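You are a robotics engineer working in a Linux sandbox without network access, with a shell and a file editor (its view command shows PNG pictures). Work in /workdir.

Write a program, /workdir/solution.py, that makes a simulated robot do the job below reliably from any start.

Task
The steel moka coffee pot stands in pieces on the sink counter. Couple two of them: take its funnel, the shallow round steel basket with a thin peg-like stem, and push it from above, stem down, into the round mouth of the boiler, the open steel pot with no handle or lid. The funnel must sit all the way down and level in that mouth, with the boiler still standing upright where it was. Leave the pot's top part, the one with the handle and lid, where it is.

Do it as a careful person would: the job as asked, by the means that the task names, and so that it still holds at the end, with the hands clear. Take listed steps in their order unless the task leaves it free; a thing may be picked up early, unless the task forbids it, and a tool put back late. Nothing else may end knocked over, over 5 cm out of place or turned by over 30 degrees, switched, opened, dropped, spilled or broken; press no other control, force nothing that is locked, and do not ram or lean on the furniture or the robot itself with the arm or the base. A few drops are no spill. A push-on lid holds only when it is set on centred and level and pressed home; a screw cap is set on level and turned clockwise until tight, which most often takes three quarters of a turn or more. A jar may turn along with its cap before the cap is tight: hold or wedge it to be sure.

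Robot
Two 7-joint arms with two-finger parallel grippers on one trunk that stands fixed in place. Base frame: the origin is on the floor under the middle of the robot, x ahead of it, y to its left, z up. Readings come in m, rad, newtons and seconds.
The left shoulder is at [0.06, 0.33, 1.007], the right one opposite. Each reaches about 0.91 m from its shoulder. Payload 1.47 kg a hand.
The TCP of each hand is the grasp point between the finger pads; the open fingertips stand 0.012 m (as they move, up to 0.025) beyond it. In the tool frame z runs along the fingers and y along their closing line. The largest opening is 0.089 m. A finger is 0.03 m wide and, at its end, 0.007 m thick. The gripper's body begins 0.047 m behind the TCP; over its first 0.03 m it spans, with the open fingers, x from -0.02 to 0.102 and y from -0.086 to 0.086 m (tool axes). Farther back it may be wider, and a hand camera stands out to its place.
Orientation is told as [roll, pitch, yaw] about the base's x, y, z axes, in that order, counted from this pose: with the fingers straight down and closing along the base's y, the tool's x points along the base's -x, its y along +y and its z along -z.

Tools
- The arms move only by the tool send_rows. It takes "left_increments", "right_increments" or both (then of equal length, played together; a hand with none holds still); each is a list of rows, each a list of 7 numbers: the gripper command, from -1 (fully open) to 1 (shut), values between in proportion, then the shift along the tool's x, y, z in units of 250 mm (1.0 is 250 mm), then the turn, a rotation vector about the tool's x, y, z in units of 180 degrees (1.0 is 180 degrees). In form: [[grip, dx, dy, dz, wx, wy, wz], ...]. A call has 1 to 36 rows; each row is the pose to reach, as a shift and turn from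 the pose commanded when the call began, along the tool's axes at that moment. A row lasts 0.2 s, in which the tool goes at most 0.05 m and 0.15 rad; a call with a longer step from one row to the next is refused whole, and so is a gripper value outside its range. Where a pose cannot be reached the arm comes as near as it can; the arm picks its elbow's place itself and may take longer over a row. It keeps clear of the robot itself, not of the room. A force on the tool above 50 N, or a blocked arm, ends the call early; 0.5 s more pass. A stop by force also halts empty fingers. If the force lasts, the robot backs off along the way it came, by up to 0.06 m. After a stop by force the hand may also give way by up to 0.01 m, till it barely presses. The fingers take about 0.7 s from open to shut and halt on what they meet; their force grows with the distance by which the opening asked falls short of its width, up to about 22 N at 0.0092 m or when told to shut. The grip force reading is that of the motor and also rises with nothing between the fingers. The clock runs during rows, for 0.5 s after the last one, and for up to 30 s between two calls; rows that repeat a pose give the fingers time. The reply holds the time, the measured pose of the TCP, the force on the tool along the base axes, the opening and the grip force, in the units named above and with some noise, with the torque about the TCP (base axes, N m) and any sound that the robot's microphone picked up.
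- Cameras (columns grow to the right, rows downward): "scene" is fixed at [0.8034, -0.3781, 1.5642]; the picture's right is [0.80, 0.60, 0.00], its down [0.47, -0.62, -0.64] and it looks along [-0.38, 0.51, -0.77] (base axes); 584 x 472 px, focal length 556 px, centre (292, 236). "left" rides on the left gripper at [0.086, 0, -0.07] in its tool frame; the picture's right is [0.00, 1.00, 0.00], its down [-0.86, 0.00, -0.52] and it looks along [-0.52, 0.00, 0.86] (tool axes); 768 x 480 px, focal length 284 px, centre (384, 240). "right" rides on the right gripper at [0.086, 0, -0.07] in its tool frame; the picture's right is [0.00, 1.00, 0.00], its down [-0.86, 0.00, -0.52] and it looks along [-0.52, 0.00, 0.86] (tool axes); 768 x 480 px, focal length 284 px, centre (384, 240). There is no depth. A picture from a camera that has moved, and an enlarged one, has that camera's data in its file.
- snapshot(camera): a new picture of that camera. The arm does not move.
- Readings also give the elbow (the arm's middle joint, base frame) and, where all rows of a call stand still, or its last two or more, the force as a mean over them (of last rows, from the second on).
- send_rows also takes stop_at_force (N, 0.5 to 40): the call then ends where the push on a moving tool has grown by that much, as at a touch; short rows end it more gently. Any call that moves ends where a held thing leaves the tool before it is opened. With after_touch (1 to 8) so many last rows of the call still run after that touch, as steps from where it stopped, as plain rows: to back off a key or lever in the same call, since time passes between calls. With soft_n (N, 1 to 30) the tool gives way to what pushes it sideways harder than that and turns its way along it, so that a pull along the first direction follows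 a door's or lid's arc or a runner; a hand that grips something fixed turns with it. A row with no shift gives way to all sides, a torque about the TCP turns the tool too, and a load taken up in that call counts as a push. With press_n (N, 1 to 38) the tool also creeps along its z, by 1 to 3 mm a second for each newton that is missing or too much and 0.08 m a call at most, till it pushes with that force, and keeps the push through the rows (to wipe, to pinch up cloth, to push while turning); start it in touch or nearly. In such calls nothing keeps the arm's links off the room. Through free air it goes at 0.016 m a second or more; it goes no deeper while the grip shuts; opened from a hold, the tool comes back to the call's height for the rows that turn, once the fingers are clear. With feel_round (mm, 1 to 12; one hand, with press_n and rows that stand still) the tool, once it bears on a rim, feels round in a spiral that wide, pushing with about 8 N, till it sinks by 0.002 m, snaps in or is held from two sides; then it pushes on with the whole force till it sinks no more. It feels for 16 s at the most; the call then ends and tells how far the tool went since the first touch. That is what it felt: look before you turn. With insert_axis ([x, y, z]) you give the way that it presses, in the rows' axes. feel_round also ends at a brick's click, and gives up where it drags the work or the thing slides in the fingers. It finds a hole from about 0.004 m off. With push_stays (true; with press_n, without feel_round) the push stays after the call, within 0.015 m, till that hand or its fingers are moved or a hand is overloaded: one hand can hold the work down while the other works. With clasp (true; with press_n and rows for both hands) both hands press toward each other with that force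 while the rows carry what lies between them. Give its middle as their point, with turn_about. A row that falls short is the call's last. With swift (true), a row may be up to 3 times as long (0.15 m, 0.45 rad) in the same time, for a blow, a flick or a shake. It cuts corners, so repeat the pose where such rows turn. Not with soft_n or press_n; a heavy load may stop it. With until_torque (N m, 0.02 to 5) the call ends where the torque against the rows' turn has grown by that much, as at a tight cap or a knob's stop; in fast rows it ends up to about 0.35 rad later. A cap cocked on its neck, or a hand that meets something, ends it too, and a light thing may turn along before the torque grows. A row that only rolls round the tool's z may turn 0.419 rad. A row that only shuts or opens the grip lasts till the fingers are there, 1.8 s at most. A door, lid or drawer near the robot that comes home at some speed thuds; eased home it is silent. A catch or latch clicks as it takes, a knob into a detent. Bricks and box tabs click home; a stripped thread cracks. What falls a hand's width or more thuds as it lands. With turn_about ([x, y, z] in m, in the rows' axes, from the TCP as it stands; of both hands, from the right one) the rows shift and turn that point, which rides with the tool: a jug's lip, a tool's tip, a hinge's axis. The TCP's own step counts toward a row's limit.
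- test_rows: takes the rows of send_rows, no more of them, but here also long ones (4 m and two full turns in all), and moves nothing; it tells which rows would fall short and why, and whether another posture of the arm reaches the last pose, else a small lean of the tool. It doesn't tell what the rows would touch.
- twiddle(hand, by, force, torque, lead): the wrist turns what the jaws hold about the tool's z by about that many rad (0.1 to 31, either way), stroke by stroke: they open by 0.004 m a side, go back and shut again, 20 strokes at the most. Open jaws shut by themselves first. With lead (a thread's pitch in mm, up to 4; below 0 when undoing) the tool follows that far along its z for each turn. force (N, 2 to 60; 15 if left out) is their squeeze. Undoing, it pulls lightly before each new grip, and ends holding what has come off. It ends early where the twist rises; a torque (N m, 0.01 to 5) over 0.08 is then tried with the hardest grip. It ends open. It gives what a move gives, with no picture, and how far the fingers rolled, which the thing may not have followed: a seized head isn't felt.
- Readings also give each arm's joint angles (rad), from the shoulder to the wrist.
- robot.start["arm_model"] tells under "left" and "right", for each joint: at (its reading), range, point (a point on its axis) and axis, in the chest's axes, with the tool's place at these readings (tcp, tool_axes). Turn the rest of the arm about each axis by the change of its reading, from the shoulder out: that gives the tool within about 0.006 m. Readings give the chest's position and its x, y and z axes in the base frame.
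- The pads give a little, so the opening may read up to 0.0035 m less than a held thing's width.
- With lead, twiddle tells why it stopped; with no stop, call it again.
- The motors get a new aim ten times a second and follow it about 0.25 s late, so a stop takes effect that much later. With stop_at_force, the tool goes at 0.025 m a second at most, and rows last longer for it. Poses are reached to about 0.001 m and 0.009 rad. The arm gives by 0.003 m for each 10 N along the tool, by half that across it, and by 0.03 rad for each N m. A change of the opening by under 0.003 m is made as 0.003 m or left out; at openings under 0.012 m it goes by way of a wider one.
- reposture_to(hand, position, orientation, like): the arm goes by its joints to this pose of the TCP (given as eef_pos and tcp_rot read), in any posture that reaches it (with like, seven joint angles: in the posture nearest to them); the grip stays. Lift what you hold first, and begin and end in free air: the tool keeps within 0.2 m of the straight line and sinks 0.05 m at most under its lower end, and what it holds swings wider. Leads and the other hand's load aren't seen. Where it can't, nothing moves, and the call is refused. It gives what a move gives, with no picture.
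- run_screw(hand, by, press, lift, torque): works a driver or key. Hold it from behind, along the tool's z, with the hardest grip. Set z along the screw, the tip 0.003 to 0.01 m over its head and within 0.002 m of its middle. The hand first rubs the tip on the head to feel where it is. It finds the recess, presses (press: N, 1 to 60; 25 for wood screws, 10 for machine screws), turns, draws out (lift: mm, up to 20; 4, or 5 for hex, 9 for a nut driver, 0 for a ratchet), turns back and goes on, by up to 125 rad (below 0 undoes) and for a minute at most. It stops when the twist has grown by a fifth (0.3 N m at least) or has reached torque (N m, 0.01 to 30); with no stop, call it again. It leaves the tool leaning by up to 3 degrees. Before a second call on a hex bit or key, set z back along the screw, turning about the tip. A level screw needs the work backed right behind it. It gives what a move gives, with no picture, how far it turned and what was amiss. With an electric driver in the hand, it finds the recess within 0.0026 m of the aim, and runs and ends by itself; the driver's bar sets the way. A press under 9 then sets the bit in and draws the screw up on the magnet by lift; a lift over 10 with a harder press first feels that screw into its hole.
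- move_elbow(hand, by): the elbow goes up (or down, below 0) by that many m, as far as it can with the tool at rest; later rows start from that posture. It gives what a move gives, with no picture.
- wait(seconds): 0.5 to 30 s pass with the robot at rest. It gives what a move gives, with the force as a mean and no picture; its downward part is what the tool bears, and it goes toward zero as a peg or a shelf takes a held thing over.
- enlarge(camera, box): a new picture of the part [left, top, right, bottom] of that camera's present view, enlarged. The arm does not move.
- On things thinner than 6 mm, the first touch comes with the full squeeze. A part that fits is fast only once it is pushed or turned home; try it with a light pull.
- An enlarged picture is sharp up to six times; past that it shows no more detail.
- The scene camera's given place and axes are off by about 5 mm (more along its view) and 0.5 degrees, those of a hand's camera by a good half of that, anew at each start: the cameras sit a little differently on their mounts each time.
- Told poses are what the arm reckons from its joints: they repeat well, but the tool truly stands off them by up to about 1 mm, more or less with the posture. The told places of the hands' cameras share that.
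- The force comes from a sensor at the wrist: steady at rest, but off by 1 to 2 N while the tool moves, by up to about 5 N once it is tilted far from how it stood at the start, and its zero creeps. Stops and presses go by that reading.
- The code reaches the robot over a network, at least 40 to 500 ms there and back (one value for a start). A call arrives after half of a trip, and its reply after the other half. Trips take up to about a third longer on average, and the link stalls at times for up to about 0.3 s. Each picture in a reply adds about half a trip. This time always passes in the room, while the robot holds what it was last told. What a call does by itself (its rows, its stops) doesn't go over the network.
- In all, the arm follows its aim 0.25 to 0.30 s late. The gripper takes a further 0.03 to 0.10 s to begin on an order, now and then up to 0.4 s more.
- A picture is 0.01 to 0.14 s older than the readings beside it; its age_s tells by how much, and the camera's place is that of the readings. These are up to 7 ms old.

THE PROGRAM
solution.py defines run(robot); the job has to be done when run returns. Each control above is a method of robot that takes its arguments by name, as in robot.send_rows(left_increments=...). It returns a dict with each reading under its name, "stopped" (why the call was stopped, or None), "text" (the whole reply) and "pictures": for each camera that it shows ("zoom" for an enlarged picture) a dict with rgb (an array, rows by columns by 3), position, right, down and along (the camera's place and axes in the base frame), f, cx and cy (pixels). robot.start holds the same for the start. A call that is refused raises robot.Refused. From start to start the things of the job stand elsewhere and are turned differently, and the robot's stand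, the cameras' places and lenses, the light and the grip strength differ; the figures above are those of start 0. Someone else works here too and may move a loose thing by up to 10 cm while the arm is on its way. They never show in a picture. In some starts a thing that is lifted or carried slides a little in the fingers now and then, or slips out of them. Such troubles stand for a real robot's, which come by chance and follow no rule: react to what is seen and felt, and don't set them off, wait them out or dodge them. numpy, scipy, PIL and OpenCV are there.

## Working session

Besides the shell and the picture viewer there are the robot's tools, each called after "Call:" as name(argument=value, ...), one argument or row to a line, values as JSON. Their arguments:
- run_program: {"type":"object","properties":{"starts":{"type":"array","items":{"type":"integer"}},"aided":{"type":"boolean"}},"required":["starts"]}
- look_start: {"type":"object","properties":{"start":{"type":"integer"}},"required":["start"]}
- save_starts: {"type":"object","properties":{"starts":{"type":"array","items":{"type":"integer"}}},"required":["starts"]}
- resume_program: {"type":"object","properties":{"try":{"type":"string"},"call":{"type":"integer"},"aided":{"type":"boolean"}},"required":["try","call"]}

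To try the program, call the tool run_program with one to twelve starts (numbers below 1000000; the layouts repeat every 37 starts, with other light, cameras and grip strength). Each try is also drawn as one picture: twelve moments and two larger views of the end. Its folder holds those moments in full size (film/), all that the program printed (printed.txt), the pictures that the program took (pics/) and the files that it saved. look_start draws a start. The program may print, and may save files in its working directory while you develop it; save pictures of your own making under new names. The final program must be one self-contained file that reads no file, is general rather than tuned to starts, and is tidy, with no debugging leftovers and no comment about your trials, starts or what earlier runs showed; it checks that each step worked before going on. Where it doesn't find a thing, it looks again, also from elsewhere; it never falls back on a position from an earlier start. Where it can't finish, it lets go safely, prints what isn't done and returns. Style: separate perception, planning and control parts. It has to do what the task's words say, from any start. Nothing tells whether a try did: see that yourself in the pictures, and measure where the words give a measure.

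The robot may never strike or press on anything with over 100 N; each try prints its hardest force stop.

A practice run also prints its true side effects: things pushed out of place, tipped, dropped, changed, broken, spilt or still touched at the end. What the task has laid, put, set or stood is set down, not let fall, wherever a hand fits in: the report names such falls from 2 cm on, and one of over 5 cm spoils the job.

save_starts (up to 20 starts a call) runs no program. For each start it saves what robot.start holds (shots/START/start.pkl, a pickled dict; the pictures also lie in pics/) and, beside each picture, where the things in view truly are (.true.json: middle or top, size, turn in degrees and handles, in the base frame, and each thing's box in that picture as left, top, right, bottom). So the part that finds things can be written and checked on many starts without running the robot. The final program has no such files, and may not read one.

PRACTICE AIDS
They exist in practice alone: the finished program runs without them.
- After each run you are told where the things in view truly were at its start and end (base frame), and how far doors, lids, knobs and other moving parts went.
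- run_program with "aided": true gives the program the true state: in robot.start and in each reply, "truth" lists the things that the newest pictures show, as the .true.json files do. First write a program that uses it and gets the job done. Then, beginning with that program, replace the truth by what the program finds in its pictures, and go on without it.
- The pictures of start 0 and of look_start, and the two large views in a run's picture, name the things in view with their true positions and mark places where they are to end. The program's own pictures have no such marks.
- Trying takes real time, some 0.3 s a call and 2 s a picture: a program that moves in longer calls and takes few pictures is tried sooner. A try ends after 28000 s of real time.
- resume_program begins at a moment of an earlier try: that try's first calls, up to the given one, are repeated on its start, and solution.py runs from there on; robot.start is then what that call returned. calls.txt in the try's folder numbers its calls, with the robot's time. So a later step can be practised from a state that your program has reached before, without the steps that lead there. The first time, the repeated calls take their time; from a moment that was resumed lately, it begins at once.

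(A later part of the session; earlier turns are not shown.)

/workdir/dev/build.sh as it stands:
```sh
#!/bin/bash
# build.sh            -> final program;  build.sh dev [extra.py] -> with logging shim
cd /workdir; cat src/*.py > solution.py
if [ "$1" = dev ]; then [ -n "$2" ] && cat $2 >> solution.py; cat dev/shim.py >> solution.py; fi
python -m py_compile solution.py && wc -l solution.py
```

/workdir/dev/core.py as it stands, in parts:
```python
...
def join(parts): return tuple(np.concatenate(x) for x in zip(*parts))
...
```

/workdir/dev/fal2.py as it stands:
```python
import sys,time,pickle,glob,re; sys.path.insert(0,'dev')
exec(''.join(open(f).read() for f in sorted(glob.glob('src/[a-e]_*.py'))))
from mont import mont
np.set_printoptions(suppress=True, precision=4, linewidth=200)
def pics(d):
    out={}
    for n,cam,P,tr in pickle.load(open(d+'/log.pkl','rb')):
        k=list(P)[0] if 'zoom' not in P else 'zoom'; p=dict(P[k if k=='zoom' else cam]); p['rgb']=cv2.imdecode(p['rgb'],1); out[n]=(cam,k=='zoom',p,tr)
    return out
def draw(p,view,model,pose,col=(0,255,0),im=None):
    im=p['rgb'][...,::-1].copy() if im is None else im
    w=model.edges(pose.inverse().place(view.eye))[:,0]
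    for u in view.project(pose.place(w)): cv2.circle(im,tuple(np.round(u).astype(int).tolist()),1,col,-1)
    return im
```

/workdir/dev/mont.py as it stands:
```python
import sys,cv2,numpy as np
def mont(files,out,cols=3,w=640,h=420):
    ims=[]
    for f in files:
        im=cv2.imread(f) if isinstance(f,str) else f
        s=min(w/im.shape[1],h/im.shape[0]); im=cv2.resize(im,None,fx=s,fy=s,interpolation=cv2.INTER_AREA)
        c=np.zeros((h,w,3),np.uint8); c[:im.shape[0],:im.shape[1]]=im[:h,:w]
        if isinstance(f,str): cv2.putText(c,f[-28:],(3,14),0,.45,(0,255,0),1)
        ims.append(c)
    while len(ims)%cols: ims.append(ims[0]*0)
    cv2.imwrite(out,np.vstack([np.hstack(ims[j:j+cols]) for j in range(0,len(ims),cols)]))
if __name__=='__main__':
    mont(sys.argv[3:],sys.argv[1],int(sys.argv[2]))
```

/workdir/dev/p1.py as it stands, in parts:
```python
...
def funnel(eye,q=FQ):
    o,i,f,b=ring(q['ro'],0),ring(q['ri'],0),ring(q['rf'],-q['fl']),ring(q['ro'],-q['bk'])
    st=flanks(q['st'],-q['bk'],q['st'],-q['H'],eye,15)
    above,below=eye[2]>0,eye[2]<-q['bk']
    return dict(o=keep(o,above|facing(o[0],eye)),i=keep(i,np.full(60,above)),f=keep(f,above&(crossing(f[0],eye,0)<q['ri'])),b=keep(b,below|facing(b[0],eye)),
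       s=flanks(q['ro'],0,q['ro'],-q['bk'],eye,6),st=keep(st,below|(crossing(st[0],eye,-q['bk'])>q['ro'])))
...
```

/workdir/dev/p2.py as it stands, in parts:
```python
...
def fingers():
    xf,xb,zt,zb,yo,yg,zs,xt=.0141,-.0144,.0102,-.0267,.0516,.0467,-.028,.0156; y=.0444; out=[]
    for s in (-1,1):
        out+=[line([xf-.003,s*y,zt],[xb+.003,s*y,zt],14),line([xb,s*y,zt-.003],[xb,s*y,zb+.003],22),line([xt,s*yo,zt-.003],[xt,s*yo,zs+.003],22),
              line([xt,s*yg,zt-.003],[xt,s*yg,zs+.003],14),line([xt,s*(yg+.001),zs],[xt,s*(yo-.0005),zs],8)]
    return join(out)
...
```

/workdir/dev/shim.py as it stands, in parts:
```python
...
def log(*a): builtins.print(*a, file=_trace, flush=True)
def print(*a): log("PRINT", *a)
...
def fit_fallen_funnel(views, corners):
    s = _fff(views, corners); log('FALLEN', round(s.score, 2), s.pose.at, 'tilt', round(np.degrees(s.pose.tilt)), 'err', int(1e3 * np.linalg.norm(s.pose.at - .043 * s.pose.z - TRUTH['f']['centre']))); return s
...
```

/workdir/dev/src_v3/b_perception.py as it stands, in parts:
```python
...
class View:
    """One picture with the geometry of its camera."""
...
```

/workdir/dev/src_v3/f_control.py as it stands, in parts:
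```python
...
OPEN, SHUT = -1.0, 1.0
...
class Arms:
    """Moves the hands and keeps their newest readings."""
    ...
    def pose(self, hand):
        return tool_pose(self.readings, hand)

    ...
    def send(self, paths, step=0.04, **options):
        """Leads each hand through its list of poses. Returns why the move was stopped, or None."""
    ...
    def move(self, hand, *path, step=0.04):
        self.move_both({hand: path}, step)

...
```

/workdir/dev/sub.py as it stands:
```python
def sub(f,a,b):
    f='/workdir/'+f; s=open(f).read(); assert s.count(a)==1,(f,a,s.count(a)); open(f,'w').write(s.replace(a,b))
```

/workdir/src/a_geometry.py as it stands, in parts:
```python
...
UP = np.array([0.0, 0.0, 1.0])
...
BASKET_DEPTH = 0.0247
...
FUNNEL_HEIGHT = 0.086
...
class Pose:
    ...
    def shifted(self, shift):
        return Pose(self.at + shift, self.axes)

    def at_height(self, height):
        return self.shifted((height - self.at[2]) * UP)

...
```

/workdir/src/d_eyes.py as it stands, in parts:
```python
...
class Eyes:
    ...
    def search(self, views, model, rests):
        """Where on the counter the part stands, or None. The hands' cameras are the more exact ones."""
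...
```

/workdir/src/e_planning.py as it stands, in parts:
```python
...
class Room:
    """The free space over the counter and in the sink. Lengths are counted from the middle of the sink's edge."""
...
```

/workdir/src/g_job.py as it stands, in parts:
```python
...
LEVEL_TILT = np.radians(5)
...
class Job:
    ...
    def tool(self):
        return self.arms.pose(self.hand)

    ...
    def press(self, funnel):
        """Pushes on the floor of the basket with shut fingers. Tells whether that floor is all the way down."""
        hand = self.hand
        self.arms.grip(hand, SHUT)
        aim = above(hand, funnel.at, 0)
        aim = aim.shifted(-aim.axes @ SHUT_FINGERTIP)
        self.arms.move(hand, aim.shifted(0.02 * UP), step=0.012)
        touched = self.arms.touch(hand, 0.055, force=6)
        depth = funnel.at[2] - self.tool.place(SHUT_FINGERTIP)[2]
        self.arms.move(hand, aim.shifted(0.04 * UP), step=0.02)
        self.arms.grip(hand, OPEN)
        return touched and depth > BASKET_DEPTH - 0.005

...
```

```bash
cd /workdir && tail -32 runs/029_start154/trace.txt | cut -c1-175; ls runs/029_start154 runs/029_start154/film; ls runs/029_start154/pics | tail -5
```

```text
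    79 see right boiler 0.57 [ 0.6635 -0.1594  0.9335] tilt 0.0 err [ 8.5 10.6 -8.5]
80 t=158.2 l 20 [ 0.6581 -0.1715  0.9731] F [0.1, 0.1, -0.3] w 0.0664 24.9 f[0.659, -0.171, 0.925] t4 p[0.655, -0.17, 0.897] t2  
    81 see left funnel 0.8 [ 0.6556 -0.1696  0.966 ] tilt 4.2 err [-1.  -0.7 -0.9]
82 t=159.8 l 2 [ 0.6585 -0.1728  0.9728] F [-0.2, -0.2, -0.6] w 0.0664 25.0 f[0.657, -0.17, 0.925] t1 p[0.655, -0.17, 0.897] t2  
    83 see left funnel 0.8 [ 0.6563 -0.1708  0.9673] tilt 1.3 err [ 0.1 -0.3 -0.7]
84 t=162.4 l 9 [ 0.6585 -0.1733  0.9664] F [0.2, -0.9, 0.9] w 0.0664 25.1 f[0.657, -0.171, 0.918] t1 p[0.655, -0.17, 0.897] t2 stopped in row 7 (left hand): the force on the t
85 t=163.3 l 1 [ 0.6586 -0.1725  0.9666] F [-0.4, -1.2, 0.9] w 0.0664 25.2 f[0.657, -0.17, 0.919] t1 p[0.655, -0.17, 0.897] t2  
    86 see left funnel 0.8 [ 0.6567 -0.1708  0.9615] tilt 1.3 err [ 0.2  0.1 -0.5]
87 t=164.9 l 1 [ 0.659  -0.1721  0.9667] F [-0.2, -0.4, -0.5] w 0.0888 0.1 f[0.659, -0.17, 0.899] t6 p[0.655, -0.17, 0.897] t2  
88 t=166.8 l 5 [ 0.6566 -0.1704  1.0179] F [0.0, -0.1, -0.6] w 0.0888 0.1 f[0.659, -0.17, 0.899] t6 p[0.655, -0.17, 0.897] t2  
    89 see left boiler 0.97 [ 0.6563 -0.1703  0.9411] tilt 0.0 err [ 1.3 -0.3 -0.9]
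    89 see left funnel 0.89 [ 0.6555 -0.168   0.9411] tilt 5.0 err [-0.2  0.  -0.7]
90 t=168.9 l 1 [ 0.6565 -0.1705  1.0176] F [-0.2, -0.3, -0.4] w 0.0 20.6 f[0.659, -0.17, 0.899] t6 p[0.655, -0.17, 0.897] t2  
91 t=170.2 l 3 [ 0.6538 -0.1676  0.9898] F [-0.2, -0.5, -0.2] w 0.0 20.6 f[0.659, -0.17, 0.899] t6 p[0.655, -0.17, 0.897] t2  
92 t=176.3 l 28 [ 0.6541 -0.1666  0.9463] F [-0.1, -0.3, 0.5] w 0.0 21.0 f[0.659, -0.17, 0.899] t6 p[0.655, -0.17, 0.897] t2 stopped in row 27 (left hand): the force on the to
93 t=178.0 l 4 [ 0.6544 -0.1666  1.0096] F [0.0, 0.0, -0.1] w 0.0 20.9 f[0.659, -0.17, 0.899] t6 p[0.655, -0.17, 0.897] t2  
94 t=179.5 l 1 [ 0.6539 -0.1674  1.0095] F [0.3, -0.2, -0.5] w 0.0888 0.0 f[0.659, -0.17, 0.899] t6 p[0.655, -0.17, 0.897] t2  
95 t=180.6 l 2 [ 0.6563 -0.1701  1.016 ] F [-0.2, -0.5, -0.2] w 0.0888 0.0 f[0.659, -0.17, 0.899] t6 p[0.655, -0.17, 0.897] t2  
    96 see left boiler 0.95 [ 0.656  -0.1704  0.9412] tilt 0.0 err [ 1.  -0.4 -0.8]
    96 see left funnel 0.85 [ 0.6543 -0.1685  0.9412] tilt 5.4 err [-1.1 -0.3 -0.6]
97 t=182.6 l 1 [ 0.6565 -0.1698  1.0162] F [-0.1, -0.6, -0.3] w 0.0 22.9 f[0.659, -0.17, 0.899] t6 p[0.655, -0.17, 0.897] t2  
98 t=183.9 l 3 [ 0.6532 -0.1674  0.99  ] F [-0.1, 0.3, -0.3] w 0.0 22.7 f[0.659, -0.17, 0.899] t6 p[0.655, -0.17, 0.897] t2  
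99 t=189.9 l 28 [ 0.6538 -0.1678  0.9464] F [0.1, -0.1, 0.8] w 0.0 22.8 f[0.659, -0.17, 0.899] t6 p[0.655, -0.17, 0.897] t2 stopped in row 27 (left hand): the force on the too
100 t=191.5 l 4 [ 0.6528 -0.1672  1.0092] F [-0.1, -0.3, -1.0] w 0.0 22.8 f[0.661, -0.172, 0.899] t2 p[0.655, -0.17, 0.897] t2  
101 t=193.0 l 1 [ 0.6526 -0.1674  1.0101] F [-0.1, -0.1, -0.4] w 0.0888 0.1 f[0.661, -0.172, 0.899] t2 p[0.655, -0.17, 0.897] t2  
102 t=194.1 l 2 [ 0.6567 -0.1705  1.0157] F [0.1, -0.4, -0.3] w 0.0888 0.0 f[0.661, -0.172, 0.899] t2 p[0.655, -0.17, 0.897] t2  
    103 see left boiler 0.9 [ 0.6562 -0.1708  0.9416] tilt 0.0 err [ 1.2 -0.8 -0.4]
    103 see left funnel 0.8 [ 0.6593 -0.172   0.9416] tilt 2.7 err [-0.1 -1.2 -0.4]
PRINT The funnel sits all the way down and level in the boiler.
104 t=198.2 l 14 [0.42   0.2502 1.1806] F [0.0, -0.6, -0.5] w 0.0888 0.0 f[0.661, -0.172, 0.899] t2 p[0.655, -0.17, 0.897] t2  
104 t=198.2 r 14 [ 0.42   -0.2502  1.1799] F [0.4, -0.1, 0.3] w 0.0888 0.1 f[0.661, -0.172, 0.899] t2 p[0.655, -0.17, 0.897] t2  
END f[0.661, -0.172, 0.899] t2 p[0.655, -0.17, 0.897] t2
runs/029_start154:
calls.txt
film
film.png
log.pkl
pics
printed.txt
solution.py
trace.txt

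runs/029_start154/film:
00_0s.png
01_6s.png
02_17s.png
03_31s.png
04_42s.png
05_52s.png
06_98s.png
07_117s.png
08_124s.png
09_152s.png
10_176s.png
11_198s.png
106_left.png
114_left.json
114_left.png
122_left.json
122_left.png
```

```bash
cd /workdir && tail -22 runs/029_start157/trace.txt | cut -c1-175; python - <<'E'
import glob,re
for d in sorted(glob.glob('runs/0[12][34789]_start*')):
    try: L=open(d+'/trace.txt').read().split('\n')
    except: continue
    out=[]
    for l in L:
        m=re.search(r' t=.*f\[(.*?)\] t(\d+) p\[(.*?)\] t(\d+)',l)
        if m:
            f,p=eval(m[1]),eval(m[3]); dx=((f[0]-p[0])**2+(f[1]-p[1])**2)**.5
            if dx<.012 and f[2]-p[2]<.006:
                s=f't{m[2]}/{dx*1e3:.0f}'+('r' if m[4]!='0' else '')
                if not out or out[-1]!=s: out.append(s)
    if out: print(d[5:8],d[14:],' '.join(out),end=' | ')
E
```

```text
    73 see right boiler 0.81 [ 0.7276 -0.0962  0.9375] tilt 0.0 err [ 2.6 -2.2 -2.5]
74 t=141.8 l 20 [ 0.7245 -0.0946  0.9697] F [0.0, -0.3, -0.1] w 0.0664 27.8 f[0.725, -0.095, 0.925] t0 p[0.725, -0.094, 0.895] t0  
    75 see left funnel 0.85 [ 0.7253 -0.0943  0.9676] tilt 0.4 err [ 0.3  0.4 -0.4]
76 t=144.5 l 9 [ 0.7251 -0.0944  0.9623] F [0.0, -0.3, 1.2] w 0.0664 27.7 f[0.726, -0.095, 0.918] t0 p[0.725, -0.094, 0.895] t0 stopped in row 7 (left hand): the force on the 
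77 t=145.5 l 1 [ 0.7244 -0.0933  0.9627] F [-0.1, -0.2, 0.0] w 0.0664 28.2 f[0.725, -0.094, 0.918] t0 p[0.725, -0.094, 0.895] t0  
    78 see left funnel 0.89 [ 0.7251 -0.0934  0.9606] tilt 0.4 err [ 0.2  0.3 -0.4]
79 t=147.2 l 1 [ 0.7247 -0.0933  0.9632] F [0.0, -0.1, 0.1] w 0.0888 0.1 f[0.728, -0.097, 0.897] t3 p[0.725, -0.094, 0.895] t0  
80 t=149.2 l 6 [ 0.7244 -0.0948  1.0142] F [0.0, 0.0, 0.2] w 0.0888 0.1 f[0.728, -0.097, 0.897] t3 p[0.725, -0.094, 0.895] t0  
    81 see left boiler 0.9 [ 0.7249 -0.0942  0.9393] tilt 0.0 err [-0.1 -0.2 -0.7]
    81 see left funnel 0.97 [ 0.7265 -0.0957  0.9393] tilt 2.6 err [-0.2 -0.1 -0.6]
82 t=151.3 l 1 [ 0.7245 -0.0948  1.0144] F [-0.1, -0.1, 0.0] w 0.0 22.9 f[0.728, -0.097, 0.897] t3 p[0.725, -0.094, 0.895] t0  
83 t=152.7 l 3 [ 0.7255 -0.0944  0.9879] F [0.0, -0.2, 0.3] w 0.0 22.5 f[0.728, -0.097, 0.897] t3 p[0.725, -0.094, 0.895] t0  
84 t=158.8 l 28 [ 0.7252 -0.0943  0.9444] F [0.0, 0.0, 1.1] w 0.0 23.0 f[0.728, -0.097, 0.897] t3 p[0.725, -0.094, 0.895] t0 stopped in row 27 (left hand): the force on the to
85 t=160.4 l 4 [ 0.7247 -0.0961  1.0077] F [-0.1, -0.1, 0.1] w 0.0 23.0 f[0.728, -0.097, 0.897] t3 p[0.725, -0.094, 0.895] t0  
86 t=162.0 l 1 [ 0.7248 -0.0958  1.0076] F [0.0, 0.0, 0.1] w 0.0888 0.0 f[0.728, -0.097, 0.897] t3 p[0.725, -0.094, 0.895] t0  
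87 t=163.2 l 2 [ 0.7252 -0.0935  1.0139] F [-0.2, 0.0, -0.3] w 0.0888 0.0 f[0.728, -0.097, 0.897] t3 p[0.725, -0.094, 0.895] t0  
    88 see left boiler 0.92 [ 0.7248 -0.0945  0.9394] tilt 0.0 err [-0.2 -0.5 -0.6]
    88 see left funnel 0.99 [ 0.7262 -0.0962  0.9394] tilt 2.6 err [-0.4 -0.6 -0.6]
PRINT The funnel sits all the way down and level in the boiler.
89 t=168.3 l 14 [0.4191 0.2496 1.179 ] F [0.0, -0.1, 0.2] w 0.0888 0.0 f[0.728, -0.097, 0.897] t3 p[0.725, -0.094, 0.895] t0  
89 t=168.3 r 14 [ 0.4202 -0.2509  1.1808] F [0.0, 0.4, -0.5] w 0.0888 0.1 f[0.728, -0.097, 0.897] t3 p[0.725, -0.094, 0.895] t0  
END f[0.728, -0.097, 0.897] t3 p[0.725, -0.094, 0.895] t0
013 19 t4/5 t3/2 | 014 19 t4/5 t7/7 t5/7 t4/1 t2/3 t7/6 t4/4 t2/4 | 017 100 t0/1 | 017 101 t0/3 | 017 102 t0/2 | 017 103 t1/1 t0/0 | 017 104 t0/1 t1/1 t0/1 | 017 105 t0/2 | 017 106 t1/4r | 017 107 t0/3 t0/2 t0/3 | 017 108 t0/2 t0/1 t1/2 t0/1 | 017 109 t1/1 t0/1 | 017 110 t0/2 t1/2 t0/2 | 017 111 t1/2 | 023 130 t0/1 t1/2 t0/1 t1/2 t0/1 | 023 132 t0/1 t1/1 t0/1 | 023 138 t1/1 t0/1 t1/1 t0/1 | 023 141 t0/2 | 024 131 t0/1 t1/1 t0/1 | 024 137 t0/2 t0/1 t1/1 t0/1 | 024 142 t1/3 | 024 143 t1/4r t2/3 | 024 144 t0/3 | 024 146 t1/1 t0/1 t0/2 | 028 147 t0/1 | 028 148 t0/0 | 028 149 t0/2 t1/2 t0/2 | 028 150 t1/1 t0/1 | 029 151 t0/3 | 029 152 t0/0 t1/1 t0/1 | 029 153 t0/2 t1/2 t0/2 | 029 154 t6/4r t2/6r | 029 155 t0/1 t0/2 | 029 156 t0/1 | 029 157 t3/4 | 029 158 t1/1 t0/2 t2/2 t0/1 | 
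```

```bash
cd /workdir && python - <<'E'
exec(open('dev/sub.py').read())
f='src/g_job.py'
sub(f,'''        """Pushes on the floor of the basket with shut fingers. Tells whether that floor is all the way down."""
''','''        """Pushes on the floor of the basket with shut fingers, and draws a leaning funnel upright by it.

        Tells whether that floor is all the way down.
        """
''')
sub(f,'''        self.arms.move(hand, aim.shifted(0.04 * UP), step=0.02)
''','''        if touched and funnel.tilt > LEVEL_TILT / 2:
            upright = (FUNNEL_HEIGHT - BASKET_DEPTH) * (UP - funnel.z)
            self.arms.move(hand, self.tool.shifted(upright - 0.001 * UP), step=0.002)
        self.arms.move(hand, self.tool.at_height(aim.at[2] + 0.04), step=0.02)
''')
E
cat > dev/x10.py <<'E'

SAVE = False
_grip = Arms.grip
_lined = Job.is_lined_up
_insert = Job.insert
def _ins(self, axes, watch):
    arms = self.arms; s = arms.robot.start
    rng = np.random.default_rng(int(abs(s["left_eef_pos"][0] * 1e4 + s["right_eef_pos"][2] * 1e6)))
    def grip(a, hand, command):
        if command == OPEN:
            Arms.grip = _grip
            f = self.tool @ self.held; h = rng.uniform(0, 6.28); t = np.radians(rng.uniform(3.5, 5.5)); log("CROOKED", np.degrees(h), np.degrees(t))
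            R = Rotation.from_rotvec(t * np.array([np.cos(h), np.sin(h), 0])).as_matrix(); c = f.at - 0.02 * UP
            a.send({hand: [self.tool.shifted(0.003 * UP), Pose(c + R @ (self.tool.at - c) + 0.003 * UP, R @ self.tool.axes)]}, 0.003)
        _grip(a, hand, command)
    Arms.grip = grip
    try: _insert(self, axes, watch)
    finally: Arms.grip = _grip
Job.insert = _ins
E
cat > dev/s5.py <<'E'
import glob,re,sys
for d in sorted(glob.glob(f'runs/{sys.argv[1]}_start*')):
    L=open(d+'/trace.txt').read().split('\n'); out=[]
    for l in L:
        m=re.search(r' t=.*f\[(.*?)\] t(\d+) p\[(.*?)\] t(\d+)',l)
        if m:
            f,p=eval(m[1]),eval(m[3]); dx=((f[0]-p[0])**2+(f[1]-p[1])**2)**.5
            if dx<.015 and f[2]-p[2]<.008:
                s=f't{m[2]}/{dx*1e3:.0f}'+('r' if m[4]!='0' else '')
                if not out or out[-1]!=s: out.append(s)
        elif out and 'see' in l and 'funnel' in l: out.append('<'+re.search(r'tilt (\S+)',l)[1]+'>')
        elif l.startswith('PRINT') and 'sits' not in l: out.append(l[6:60])
    P=re.findall(r'p\[(.*?)\]',' '.join(L)); a,b=eval(P[0]),eval(P[-1])
    print(d[14:],' '.join(out),'boiler moved %.0f'%(1e3*((a[0]-b[0])**2+(a[1]-b[1])**2)**.5))
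E
dev/build.sh dev dev/x10.py
```

```text
1142 solution.py
```

Call:
run_program(
  starts=[159,160,161,162,163,164,165,166],
  aided=true,
)

```text
start 159: the program ran to its end; ended at 71 s after 50 calls; force stops 0; side effects: none; picture: runs/030_start159/film.png
truly, at the start (base frame, m): moka funnel middle [0.692, 0.075, 0.893], turned 57.0 degrees; moka pot middle [0.482, -0.035, 0.895], turned 11.0 degrees; kettle lid middle [0.684, -0.178, 1.065], turned to -0.0 degrees (shut 0.0, open 82.0); moka lid middle [0.55, -0.4, 0.976], turned to -0.0 degrees (shut 0.0, open 100.0); electric kettle middle [0.689, -0.205, 0.966], turned -80.0 degrees; sink tap middle [0.703, 0.36, 1.053], turned to 0.0 degrees (shut 0.0, open 120.0); moka top middle [0.575, -0.4, 0.909], turned 0.0 degrees; kettle base middle [0.682, -0.174, 0.862], turned -80.0 degrees; blue cloth middle [0.68, -0.175, 0.851], its own corners [[0.577, -0.275, 0.851], [0.774, -0.28, 0.851], [0.78, -0.082, 0.853], [0.583, -0.076, 0.851]], 100% lying open; sponge middle [0.381, -0.479, 0.87]
truly, at the end (base frame, m): moka funnel middle [0.479, -0.033, 0.897], turned 26.0 degrees; moka lid middle [0.55, -0.4, 0.976], turned to -0.0 degrees (shut 0.0, open 100.0); kettle lid middle [0.684, -0.178, 1.065], turned to -0.0 degrees (shut 0.0, open 82.0); sink tap middle [0.703, 0.36, 1.053], turned to 0.0 degrees (shut 0.0, open 120.0); moka top middle [0.575, -0.4, 0.909], turned 0.0 degrees; electric kettle middle [0.689, -0.205, 0.966], turned -80.0 degrees; moka pot middle [0.482, -0.035, 0.895], turned 11.0 degrees; sponge middle [0.381, -0.479, 0.87]; kettle switch middle [0.702, -0.277, 0.889], turned to 0.0 degrees (shut 0.0, open 14.0); kettle base middle [0.682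, -0.174, 0.862], turned -80.0 degrees; blue cloth middle [0.68, -0.175, 0.851], its own corners [[0.577, -0.275, 0.851], [0.774, -0.28, 0.851], [0.78, -0.082, 0.853], [0.583, -0.076, 0.851]], 100% lying open
truly, parts that move: kettle lid turns from 0 (shut) to 82 (open) degrees: -0 at the start, -0 to -0 on the way, -0 at the end; moka lid turns from 0 (shut) to 100 (open) degrees: -0 at the start, -0 to -0 on the way, -0 at the end; sink tap turns from 0 (shut) to 120 (open) degrees: 0 at the start, 0 to 0 on the way, 0 at the end; kettle switch turns from 0 (shut) to 14 (open) degrees: 0 at the start, 0 to 0 on the way, 0 at the end

start 160: the program ran to its end; ended at 72 s after 49 calls; force stops 0; side effects: none; picture: runs/030_start160/film.png
truly, at the start (base frame, m): moka funnel middle [0.665, 0.203, 0.893], turned 180.0 degrees; moka pot top [0.679, -0.103, 0.854], turned 40.0 degrees; sponge middle [0.581, -0.329, 0.87]; moka pot middle [0.679, -0.103, 0.895], turned 40.0 degrees; moka lid middle [0.75, -0.25, 0.976], turned to -0.0 degrees (shut 0.0, open 100.0)
truly, at the end (base frame, m): moka funnel middle [0.679, -0.1, 0.897], turned 164.0 degrees; sponge middle [0.581, -0.329, 0.87]; moka lid middle [0.75, -0.25, 0.976], turned to -0.0 degrees (shut 0.0, open 100.0); moka pot middle [0.679, -0.103, 0.895], turned 40.0 degrees; moka top middle [0.775, -0.25, 0.909], turned 0.0 degrees
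truly, parts that move: moka lid turns from 0 (shut) to 100 (open) degrees: -0 at the start, -0 to -0 on the way, -0 at the end; kettle lid turns from 0 (shut) to 82 (open) degrees: -0 at the start, -0 to -0 on the way, -0 at the end; kettle switch turns from 0 (shut) to 14 (open) degrees: 0 at the start, 0 to 0 on the way, 0 at the end; sink tap turns from 0 (shut) to 120 (open) degrees: 0 at the start, 0 to 0 on the way, 0 at the end

start 161: the program ran to its end; ended at 63 s after 49 calls; force stops 0; side effects: none; picture: runs/030_start161/film.png
truly, at the start (base frame, m): moka funnel middle [0.771, 0.19, 0.893], turned -102.0 degrees; moka pot middle [0.685, -0.073, 0.895], turned -93.0 degrees; sponge middle [0.581, -0.379, 0.87]; moka lid middle [0.75, -0.3, 0.976], turned to -0.0 degrees (shut 0.0, open 100.0)
truly, at the end (base frame, m): moka funnel middle [0.688, -0.075, 0.897], turned -106.0 degrees; sponge middle [0.581, -0.379, 0.87]; moka lid middle [0.75, -0.3, 0.976], turned to -0.0 degrees (shut 0.0, open 100.0); moka pot middle [0.685, -0.073, 0.895], turned -93.0 degrees; moka top middle [0.775, -0.3, 0.909], turned 0.0 degrees
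truly, parts that move: moka lid turns from 0 (shut) to 100 (open) degrees: -0 at the start, -0 to -0 on the way, -0 at the end; kettle lid turns from 0 (shut) to 82 (open) degrees: -0 at the start, -0 to -0 on the way, -0 at the end; kettle switch turns from 0 (shut) to 14 (open) degrees: 0 at the start, 0 to 0 on the way, 0 at the end; sink tap turns from 0 (shut) to 120 (open) degrees: 0 at the start, 0 to 0 on the way, 0 at the end

start 162: the program ran to its end; ended at 73 s after 49 calls; force stops 0; side effects: none; picture: runs/030_start162/film.png
truly, at the start (base frame, m): moka funnel middle [0.637, 0.124, 0.893], turned 153.0 degrees; moka pot top [0.451, -0.138, 0.854], turned -82.0 degrees; kettle lid middle [0.634, -0.128, 1.065], turned to -0.0 degrees (shut 0.0, open 82.0); moka pot middle [0.451, -0.138, 0.895], turned -82.0 degrees; moka lid middle [0.5, -0.35, 0.976], turned to -0.0 degrees (shut 0.0, open 100.0); electric kettle middle [0.639, -0.155, 0.966], turned -80.0 degrees; moka top middle [0.525, -0.35, 0.909], turned 0.0 degrees; kettle base middle [0.632, -0.124, 0.862], turned -80.0 degrees; kettle switch middle [0.652, -0.227, 0.889], turned to 0.0 degrees (shut 0.0, open 14.0); blue cloth middle [0.63, -0.125, 0.851], its own corners [[0.527, -0.225, 0.851], [0.724, -0.23, 0.851], [0.73, -0.032, 0.853], [0.533, -0.026, 0.851]], 100% lying open; sponge middle [0.331, -0.429, 0.87]
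truly, at the end (base frame, m): moka funnel middle [0.451, -0.141, 0.897], turned 114.0 degrees; moka lid middle [0.5, -0.35, 0.976], turned to -0.0 degrees (shut 0.0, open 100.0); kettle lid middle [0.634, -0.128, 1.065], turned to -0.0 degrees (shut 0.0, open 82.0); moka top middle [0.525, -0.35, 0.909], turned 0.0 degrees; moka pot middle [0.451, -0.138, 0.895], turned -82.0 degrees; electric kettle middle [0.639, -0.155, 0.966], turned -80.0 degrees; sponge middle [0.331, -0.429, 0.87]; kettle switch middle [0.652, -0.227, 0.889], turned to 0.0 degrees (shut 0.0, open 14.0); kettle base plug middle [0.738, -0.41, 1.0], turned -90.0 degrees; kettle base middle [0.632, -0.124, 0.862], turned -80.0 degrees; blue cloth middle [0.63, -0.125, 0.851], its own corners [[0.527, -0.225, 0.851], [0.724, -0.23, 0.851], [0.73, -0.032, 0.853], [0.533, -0.026, 0.851]], 100% lying open; immersion heater middle [0.498, -0.53, 0.867], turned 180.0 degrees; kettle base cord middle [0.709, -0.338, 0.876]
truly, parts that move: kettle lid turns from 0 (shut) to 82 (open) degrees: -0 at the start, -0 to -0 on the way, -0 at the end; moka lid turns from 0 (shut) to 100 (open) degrees: -0 at the start, -0 to -0 on the way, -0 at the end; kettle switch turns from 0 (shut) to 14 (open) degrees: 0 at the start, 0 to 0 on the way, 0 at the end; sink tap turns from 0 (shut) to 120 (open) degrees: 0 at the start, 0 to 0 on the way, 0 at the end

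start 163: the program ran to its end; ended at 62 s after 49 calls; force stops 0; side effects: none; picture: runs/030_start163/film.png
truly, at the start (base frame, m): moka funnel middle [0.739, 0.016, 0.893], turned 3.0 degrees; moka lid middle [0.65, -0.4, 0.976], turned to -0.0 degrees (shut 0.0, open 100.0); moka pot middle [0.579, -0.024, 0.895], turned -17.0 degrees; sponge middle [0.481, -0.479, 0.87]; moka top middle [0.675, -0.4, 0.909], turned 0.0 degrees; kettle lid middle [0.784, -0.178, 1.065], turned to -0.0 degrees (shut 0.0, open 82.0); electric kettle middle [0.789, -0.205, 0.966], turned -80.0 degrees; kettle base middle [0.782, -0.174, 0.862], turned -80.0 degrees; blue cloth middle [0.78, -0.175, 0.851], its own corners [[0.677, -0.275, 0.851], [0.874, -0.28, 0.851], [0.88, -0.082, 0.853], [0.683, -0.076, 0.851]], 100% lying open; kettle switch middle [0.802, -0.277, 0.889], turned to 0.0 degrees (shut 0.0, open 14.0)
truly, at the end (base frame, m): moka funnel middle [0.582, -0.022, 0.897], turned -6.0 degrees; moka lid middle [0.65, -0.4, 0.976], turned to -0.0 degrees (shut 0.0, open 100.0); kettle lid middle [0.784, -0.178, 1.065], turned to -0.0 degrees (shut 0.0, open 82.0); sponge middle [0.481, -0.479, 0.87]; moka top middle [0.675, -0.4, 0.909], turned 0.0 degrees; moka pot middle [0.579, -0.024, 0.895], turned -17.0 degrees; sink tap middle [0.803, 0.36, 1.053], turned to 0.0 degrees (shut 0.0, open 120.0); electric kettle middle [0.789, -0.205, 0.966], turned -80.0 degrees
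truly, parts that move: moka lid turns from 0 (shut) to 100 (open) degrees: -0 at the start, -0 to -0 on the way, -0 at the end; kettle lid turns from 0 (shut) to 82 (open) degrees: -0 at the start, -0 to -0 on the way, -0 at the end; kettle switch turns from 0 (shut) to 14 (open) degrees: 0 at the start, 0 to 0 on the way, 0 at the end; sink tap turns from 0 (shut) to 120 (open) degrees: 0 at the start, 0 to 0 on the way, 0 at the end

start 164: the program ran to its end; ended at 75 s after 49 calls; force stops 0; side effects: none; picture: runs/030_start164/film.png
truly, at the start (base frame, m): moka funnel middle [0.588, 0.049, 0.893], turned 154.0 degrees; moka pot middle [0.606, -0.112, 0.895], turned -116.0 degrees; sponge middle [0.531, -0.479, 0.87]; moka lid middle [0.7, -0.4, 0.976], turned to -0.0 degrees (shut 0.0, open 100.0); moka top middle [0.725, -0.4, 0.909], turned 0.0 degrees; kettle lid middle [0.834, -0.178, 1.065], turned to -0.0 degrees (shut 0.0, open 82.0)
truly, at the end (base frame, m): moka funnel middle [0.607, -0.115, 0.897], turned 133.0 degrees; moka pot top [0.606, -0.112, 0.854], turned -116.0 degrees; moka lid middle [0.7, -0.4, 0.976], turned to -0.0 degrees (shut 0.0, open 100.0); moka pot middle [0.606, -0.112, 0.895], turned -116.0 degrees; sponge middle [0.531, -0.479, 0.87]; moka top middle [0.725, -0.4, 0.909], turned 0.0 degrees; kettle lid middle [0.834, -0.178, 1.065], turned to -0.0 degrees (shut 0.0, open 82.0)
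truly, parts that move: moka lid turns from 0 (shut) to 100 (open) degrees: -0 at the start, -0 to -0 on the way, -0 at the end; kettle lid turns from 0 (shut) to 82 (open) degrees: -0 at the start, -0 to -0 on the way, -0 at the end; kettle switch turns from 0 (shut) to 14 (open) degrees: 0 at the start, 0 to 0 on the way, 0 at the end; sink tap turns from 0 (shut) to 120 (open) degrees: 0 at the start, 0 to 0 on the way, 0 at the end

start 165: the program ran to its end; ended at 73 s after 50 calls; force stops 0; side effects: none; picture: runs/030_start165/film.png
truly, at the start (base frame, m): moka funnel middle [0.776, 0.085, 0.893], turned -87.0 degrees; sponge middle [0.581, -0.379, 0.87]; moka pot middle [0.683, -0.101, 0.895], turned 18.0 degrees; moka lid middle [0.75, -0.3, 0.976], turned to -0.0 degrees (shut 0.0, open 100.0); moka top middle [0.775, -0.3, 0.909], turned 0.0 degrees
truly, at the end (base frame, m): moka funnel middle [0.686, -0.106, 0.897], turned -100.0 degrees; sponge middle [0.581, -0.379, 0.87]; moka lid middle [0.75, -0.3, 0.976], turned to -0.0 degrees (shut 0.0, open 100.0); moka pot middle [0.683, -0.101, 0.895], turned 18.0 degrees; moka top middle [0.775, -0.3, 0.909], turned 0.0 degrees
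truly, parts that move: moka lid turns from 0 (shut) to 100 (open) degrees: -0 at the start, -0 to -0 on the way, -0 at the end; kettle lid turns from 0 (shut) to 82 (open) degrees: -0 at the start, -0 to -0 on the way, -0 at the end; kettle switch turns from 0 (shut) to 14 (open) degrees: 0 at the start, 0 to 0 on the way, 0 at the end

start 166: the program ran to its end; ended at 75 s after 49 calls; force stops 0; side effects: none; picture: runs/030_start166/film.png
truly, at the start (base frame, m): moka funnel middle [0.766, 0.193, 0.893], turned 169.0 degrees; moka pot middle [0.661, -0.108, 0.895], turned -172.0 degrees; sponge middle [0.581, -0.329, 0.87]; moka lid middle [0.75, -0.25, 0.976], turned to -0.0 degrees (shut 0.0, open 100.0)
truly, at the end (base frame, m): moka funnel middle [0.658, -0.11, 0.897], turned 149.0 degrees; sponge middle [0.581, -0.329, 0.87]; moka lid middle [0.75, -0.25, 0.976], turned to -0.0 degrees (shut 0.0, open 100.0); moka pot middle [0.661, -0.108, 0.895], turned -172.0 degrees; moka top middle [0.775, -0.25, 0.909], turned 0.0 degrees
truly, parts that move: moka lid turns from 0 (shut) to 100 (open) degrees: -0 at the start, -0 to -0 on the way, -0 at the end; kettle lid turns from 0 (shut) to 82 (open) degrees: -0 at the start, -0 to -0 on the way, -0 at the end; kettle switch turns from 0 (shut) to 14 (open) degrees: 0 at the start, 0 to 0 on the way, 0 at the end; sink tap turns from 0 (shut) to 120 (open) degrees: 0 at the start, 0 to 0 on the way, 0 at the end
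```

```bash
cd /workdir; python dev/s5.py 030
```

```text
159 t6/1 <5.5> t6/1 t1/4 <2.0> t1/4 boiler moved 0
160 t0/3 <0.9> t0/3 <1.0> t0/3 boiler moved 0
161 t0/4 <1.5> t0/4 <0.9> t0/4 boiler moved 0
162 t0/2 <0.2> t0/2 t0/3 <0.2> t0/3 boiler moved 0
163 t1/4 <0.3> t1/4 t2/4 <0.2> t2/4 boiler moved 0
164 t0/3 <1.1> t0/3 t1/3 t0/3 <1.4> t0/3 boiler moved 0
165 t8/2 <7.7> t8/2 t3/5 t3/6 <3.6> t3/6 boiler moved 0
166 t1/3 <1.9> t1/3 t1/4 <1.8> t1/4 boiler moved 0
```

```bash
cd /workdir; cat > dev/t23.py <<'E'
exec(open('dev/fal2.py').read())
P=pics('runs/024_start145'); L=open('runs/024_start145/trace.txt').read().split('\n')
sink=np.array([.787,.2925,.85]); ks=sorted(k for k in P if P[k][0]=='left' and not P[k][1] and abs(P[k][2]['position'][2]-1.22)<.06 and P[k][2]['along'][2]<-.97)
print(ks)
for i in range(0,len(ks)-2,3):
    kk=ks[i:i+3]
    if kk[0]<190 or kk[0]>300: continue
    V=[View('left',P[k][2],np.zeros(3)) for k in kk]; t=time.time()
    s=fit_fallen_funnel(V,sink+np.array(Room.LANDING_AREAS[0][2])); print(kk,round(s.score,2),(s.pose.at-sink).round(3),int(np.degrees(s.pose.tilt)),P[kk[0]][3]['f']['centre'],round(time.time()-t))
E
python dev/t23.py
```

```text
[40, 42, 44, 86, 88, 90, 124, 126, 128, 158, 160, 162, 194, 196, 198, 226, 228, 230, 258, 260, 262, 294, 296, 298, 324, 326, 328, 352, 354, 356, 386, 388, 390, 416, 418, 420, 454, 456, 458]
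[194, 196, 198] 0.35 [-0.152 -0.04   0.043] 94 [0.635, -0.369, 0.874] 21
[226, 228, 230] 0.35 [ 0.112 -0.484  0.   ] 179 [0.635, -0.369, 0.874] 22
[258, 260, 262] 0.34 [ 0.112 -0.483 -0.   ] 178 [0.635, -0.369, 0.874] 20
[294, 296, 298] 0.34 [ 0.11  -0.483  0.003] 178 [0.635, -0.369, 0.874] 20
```

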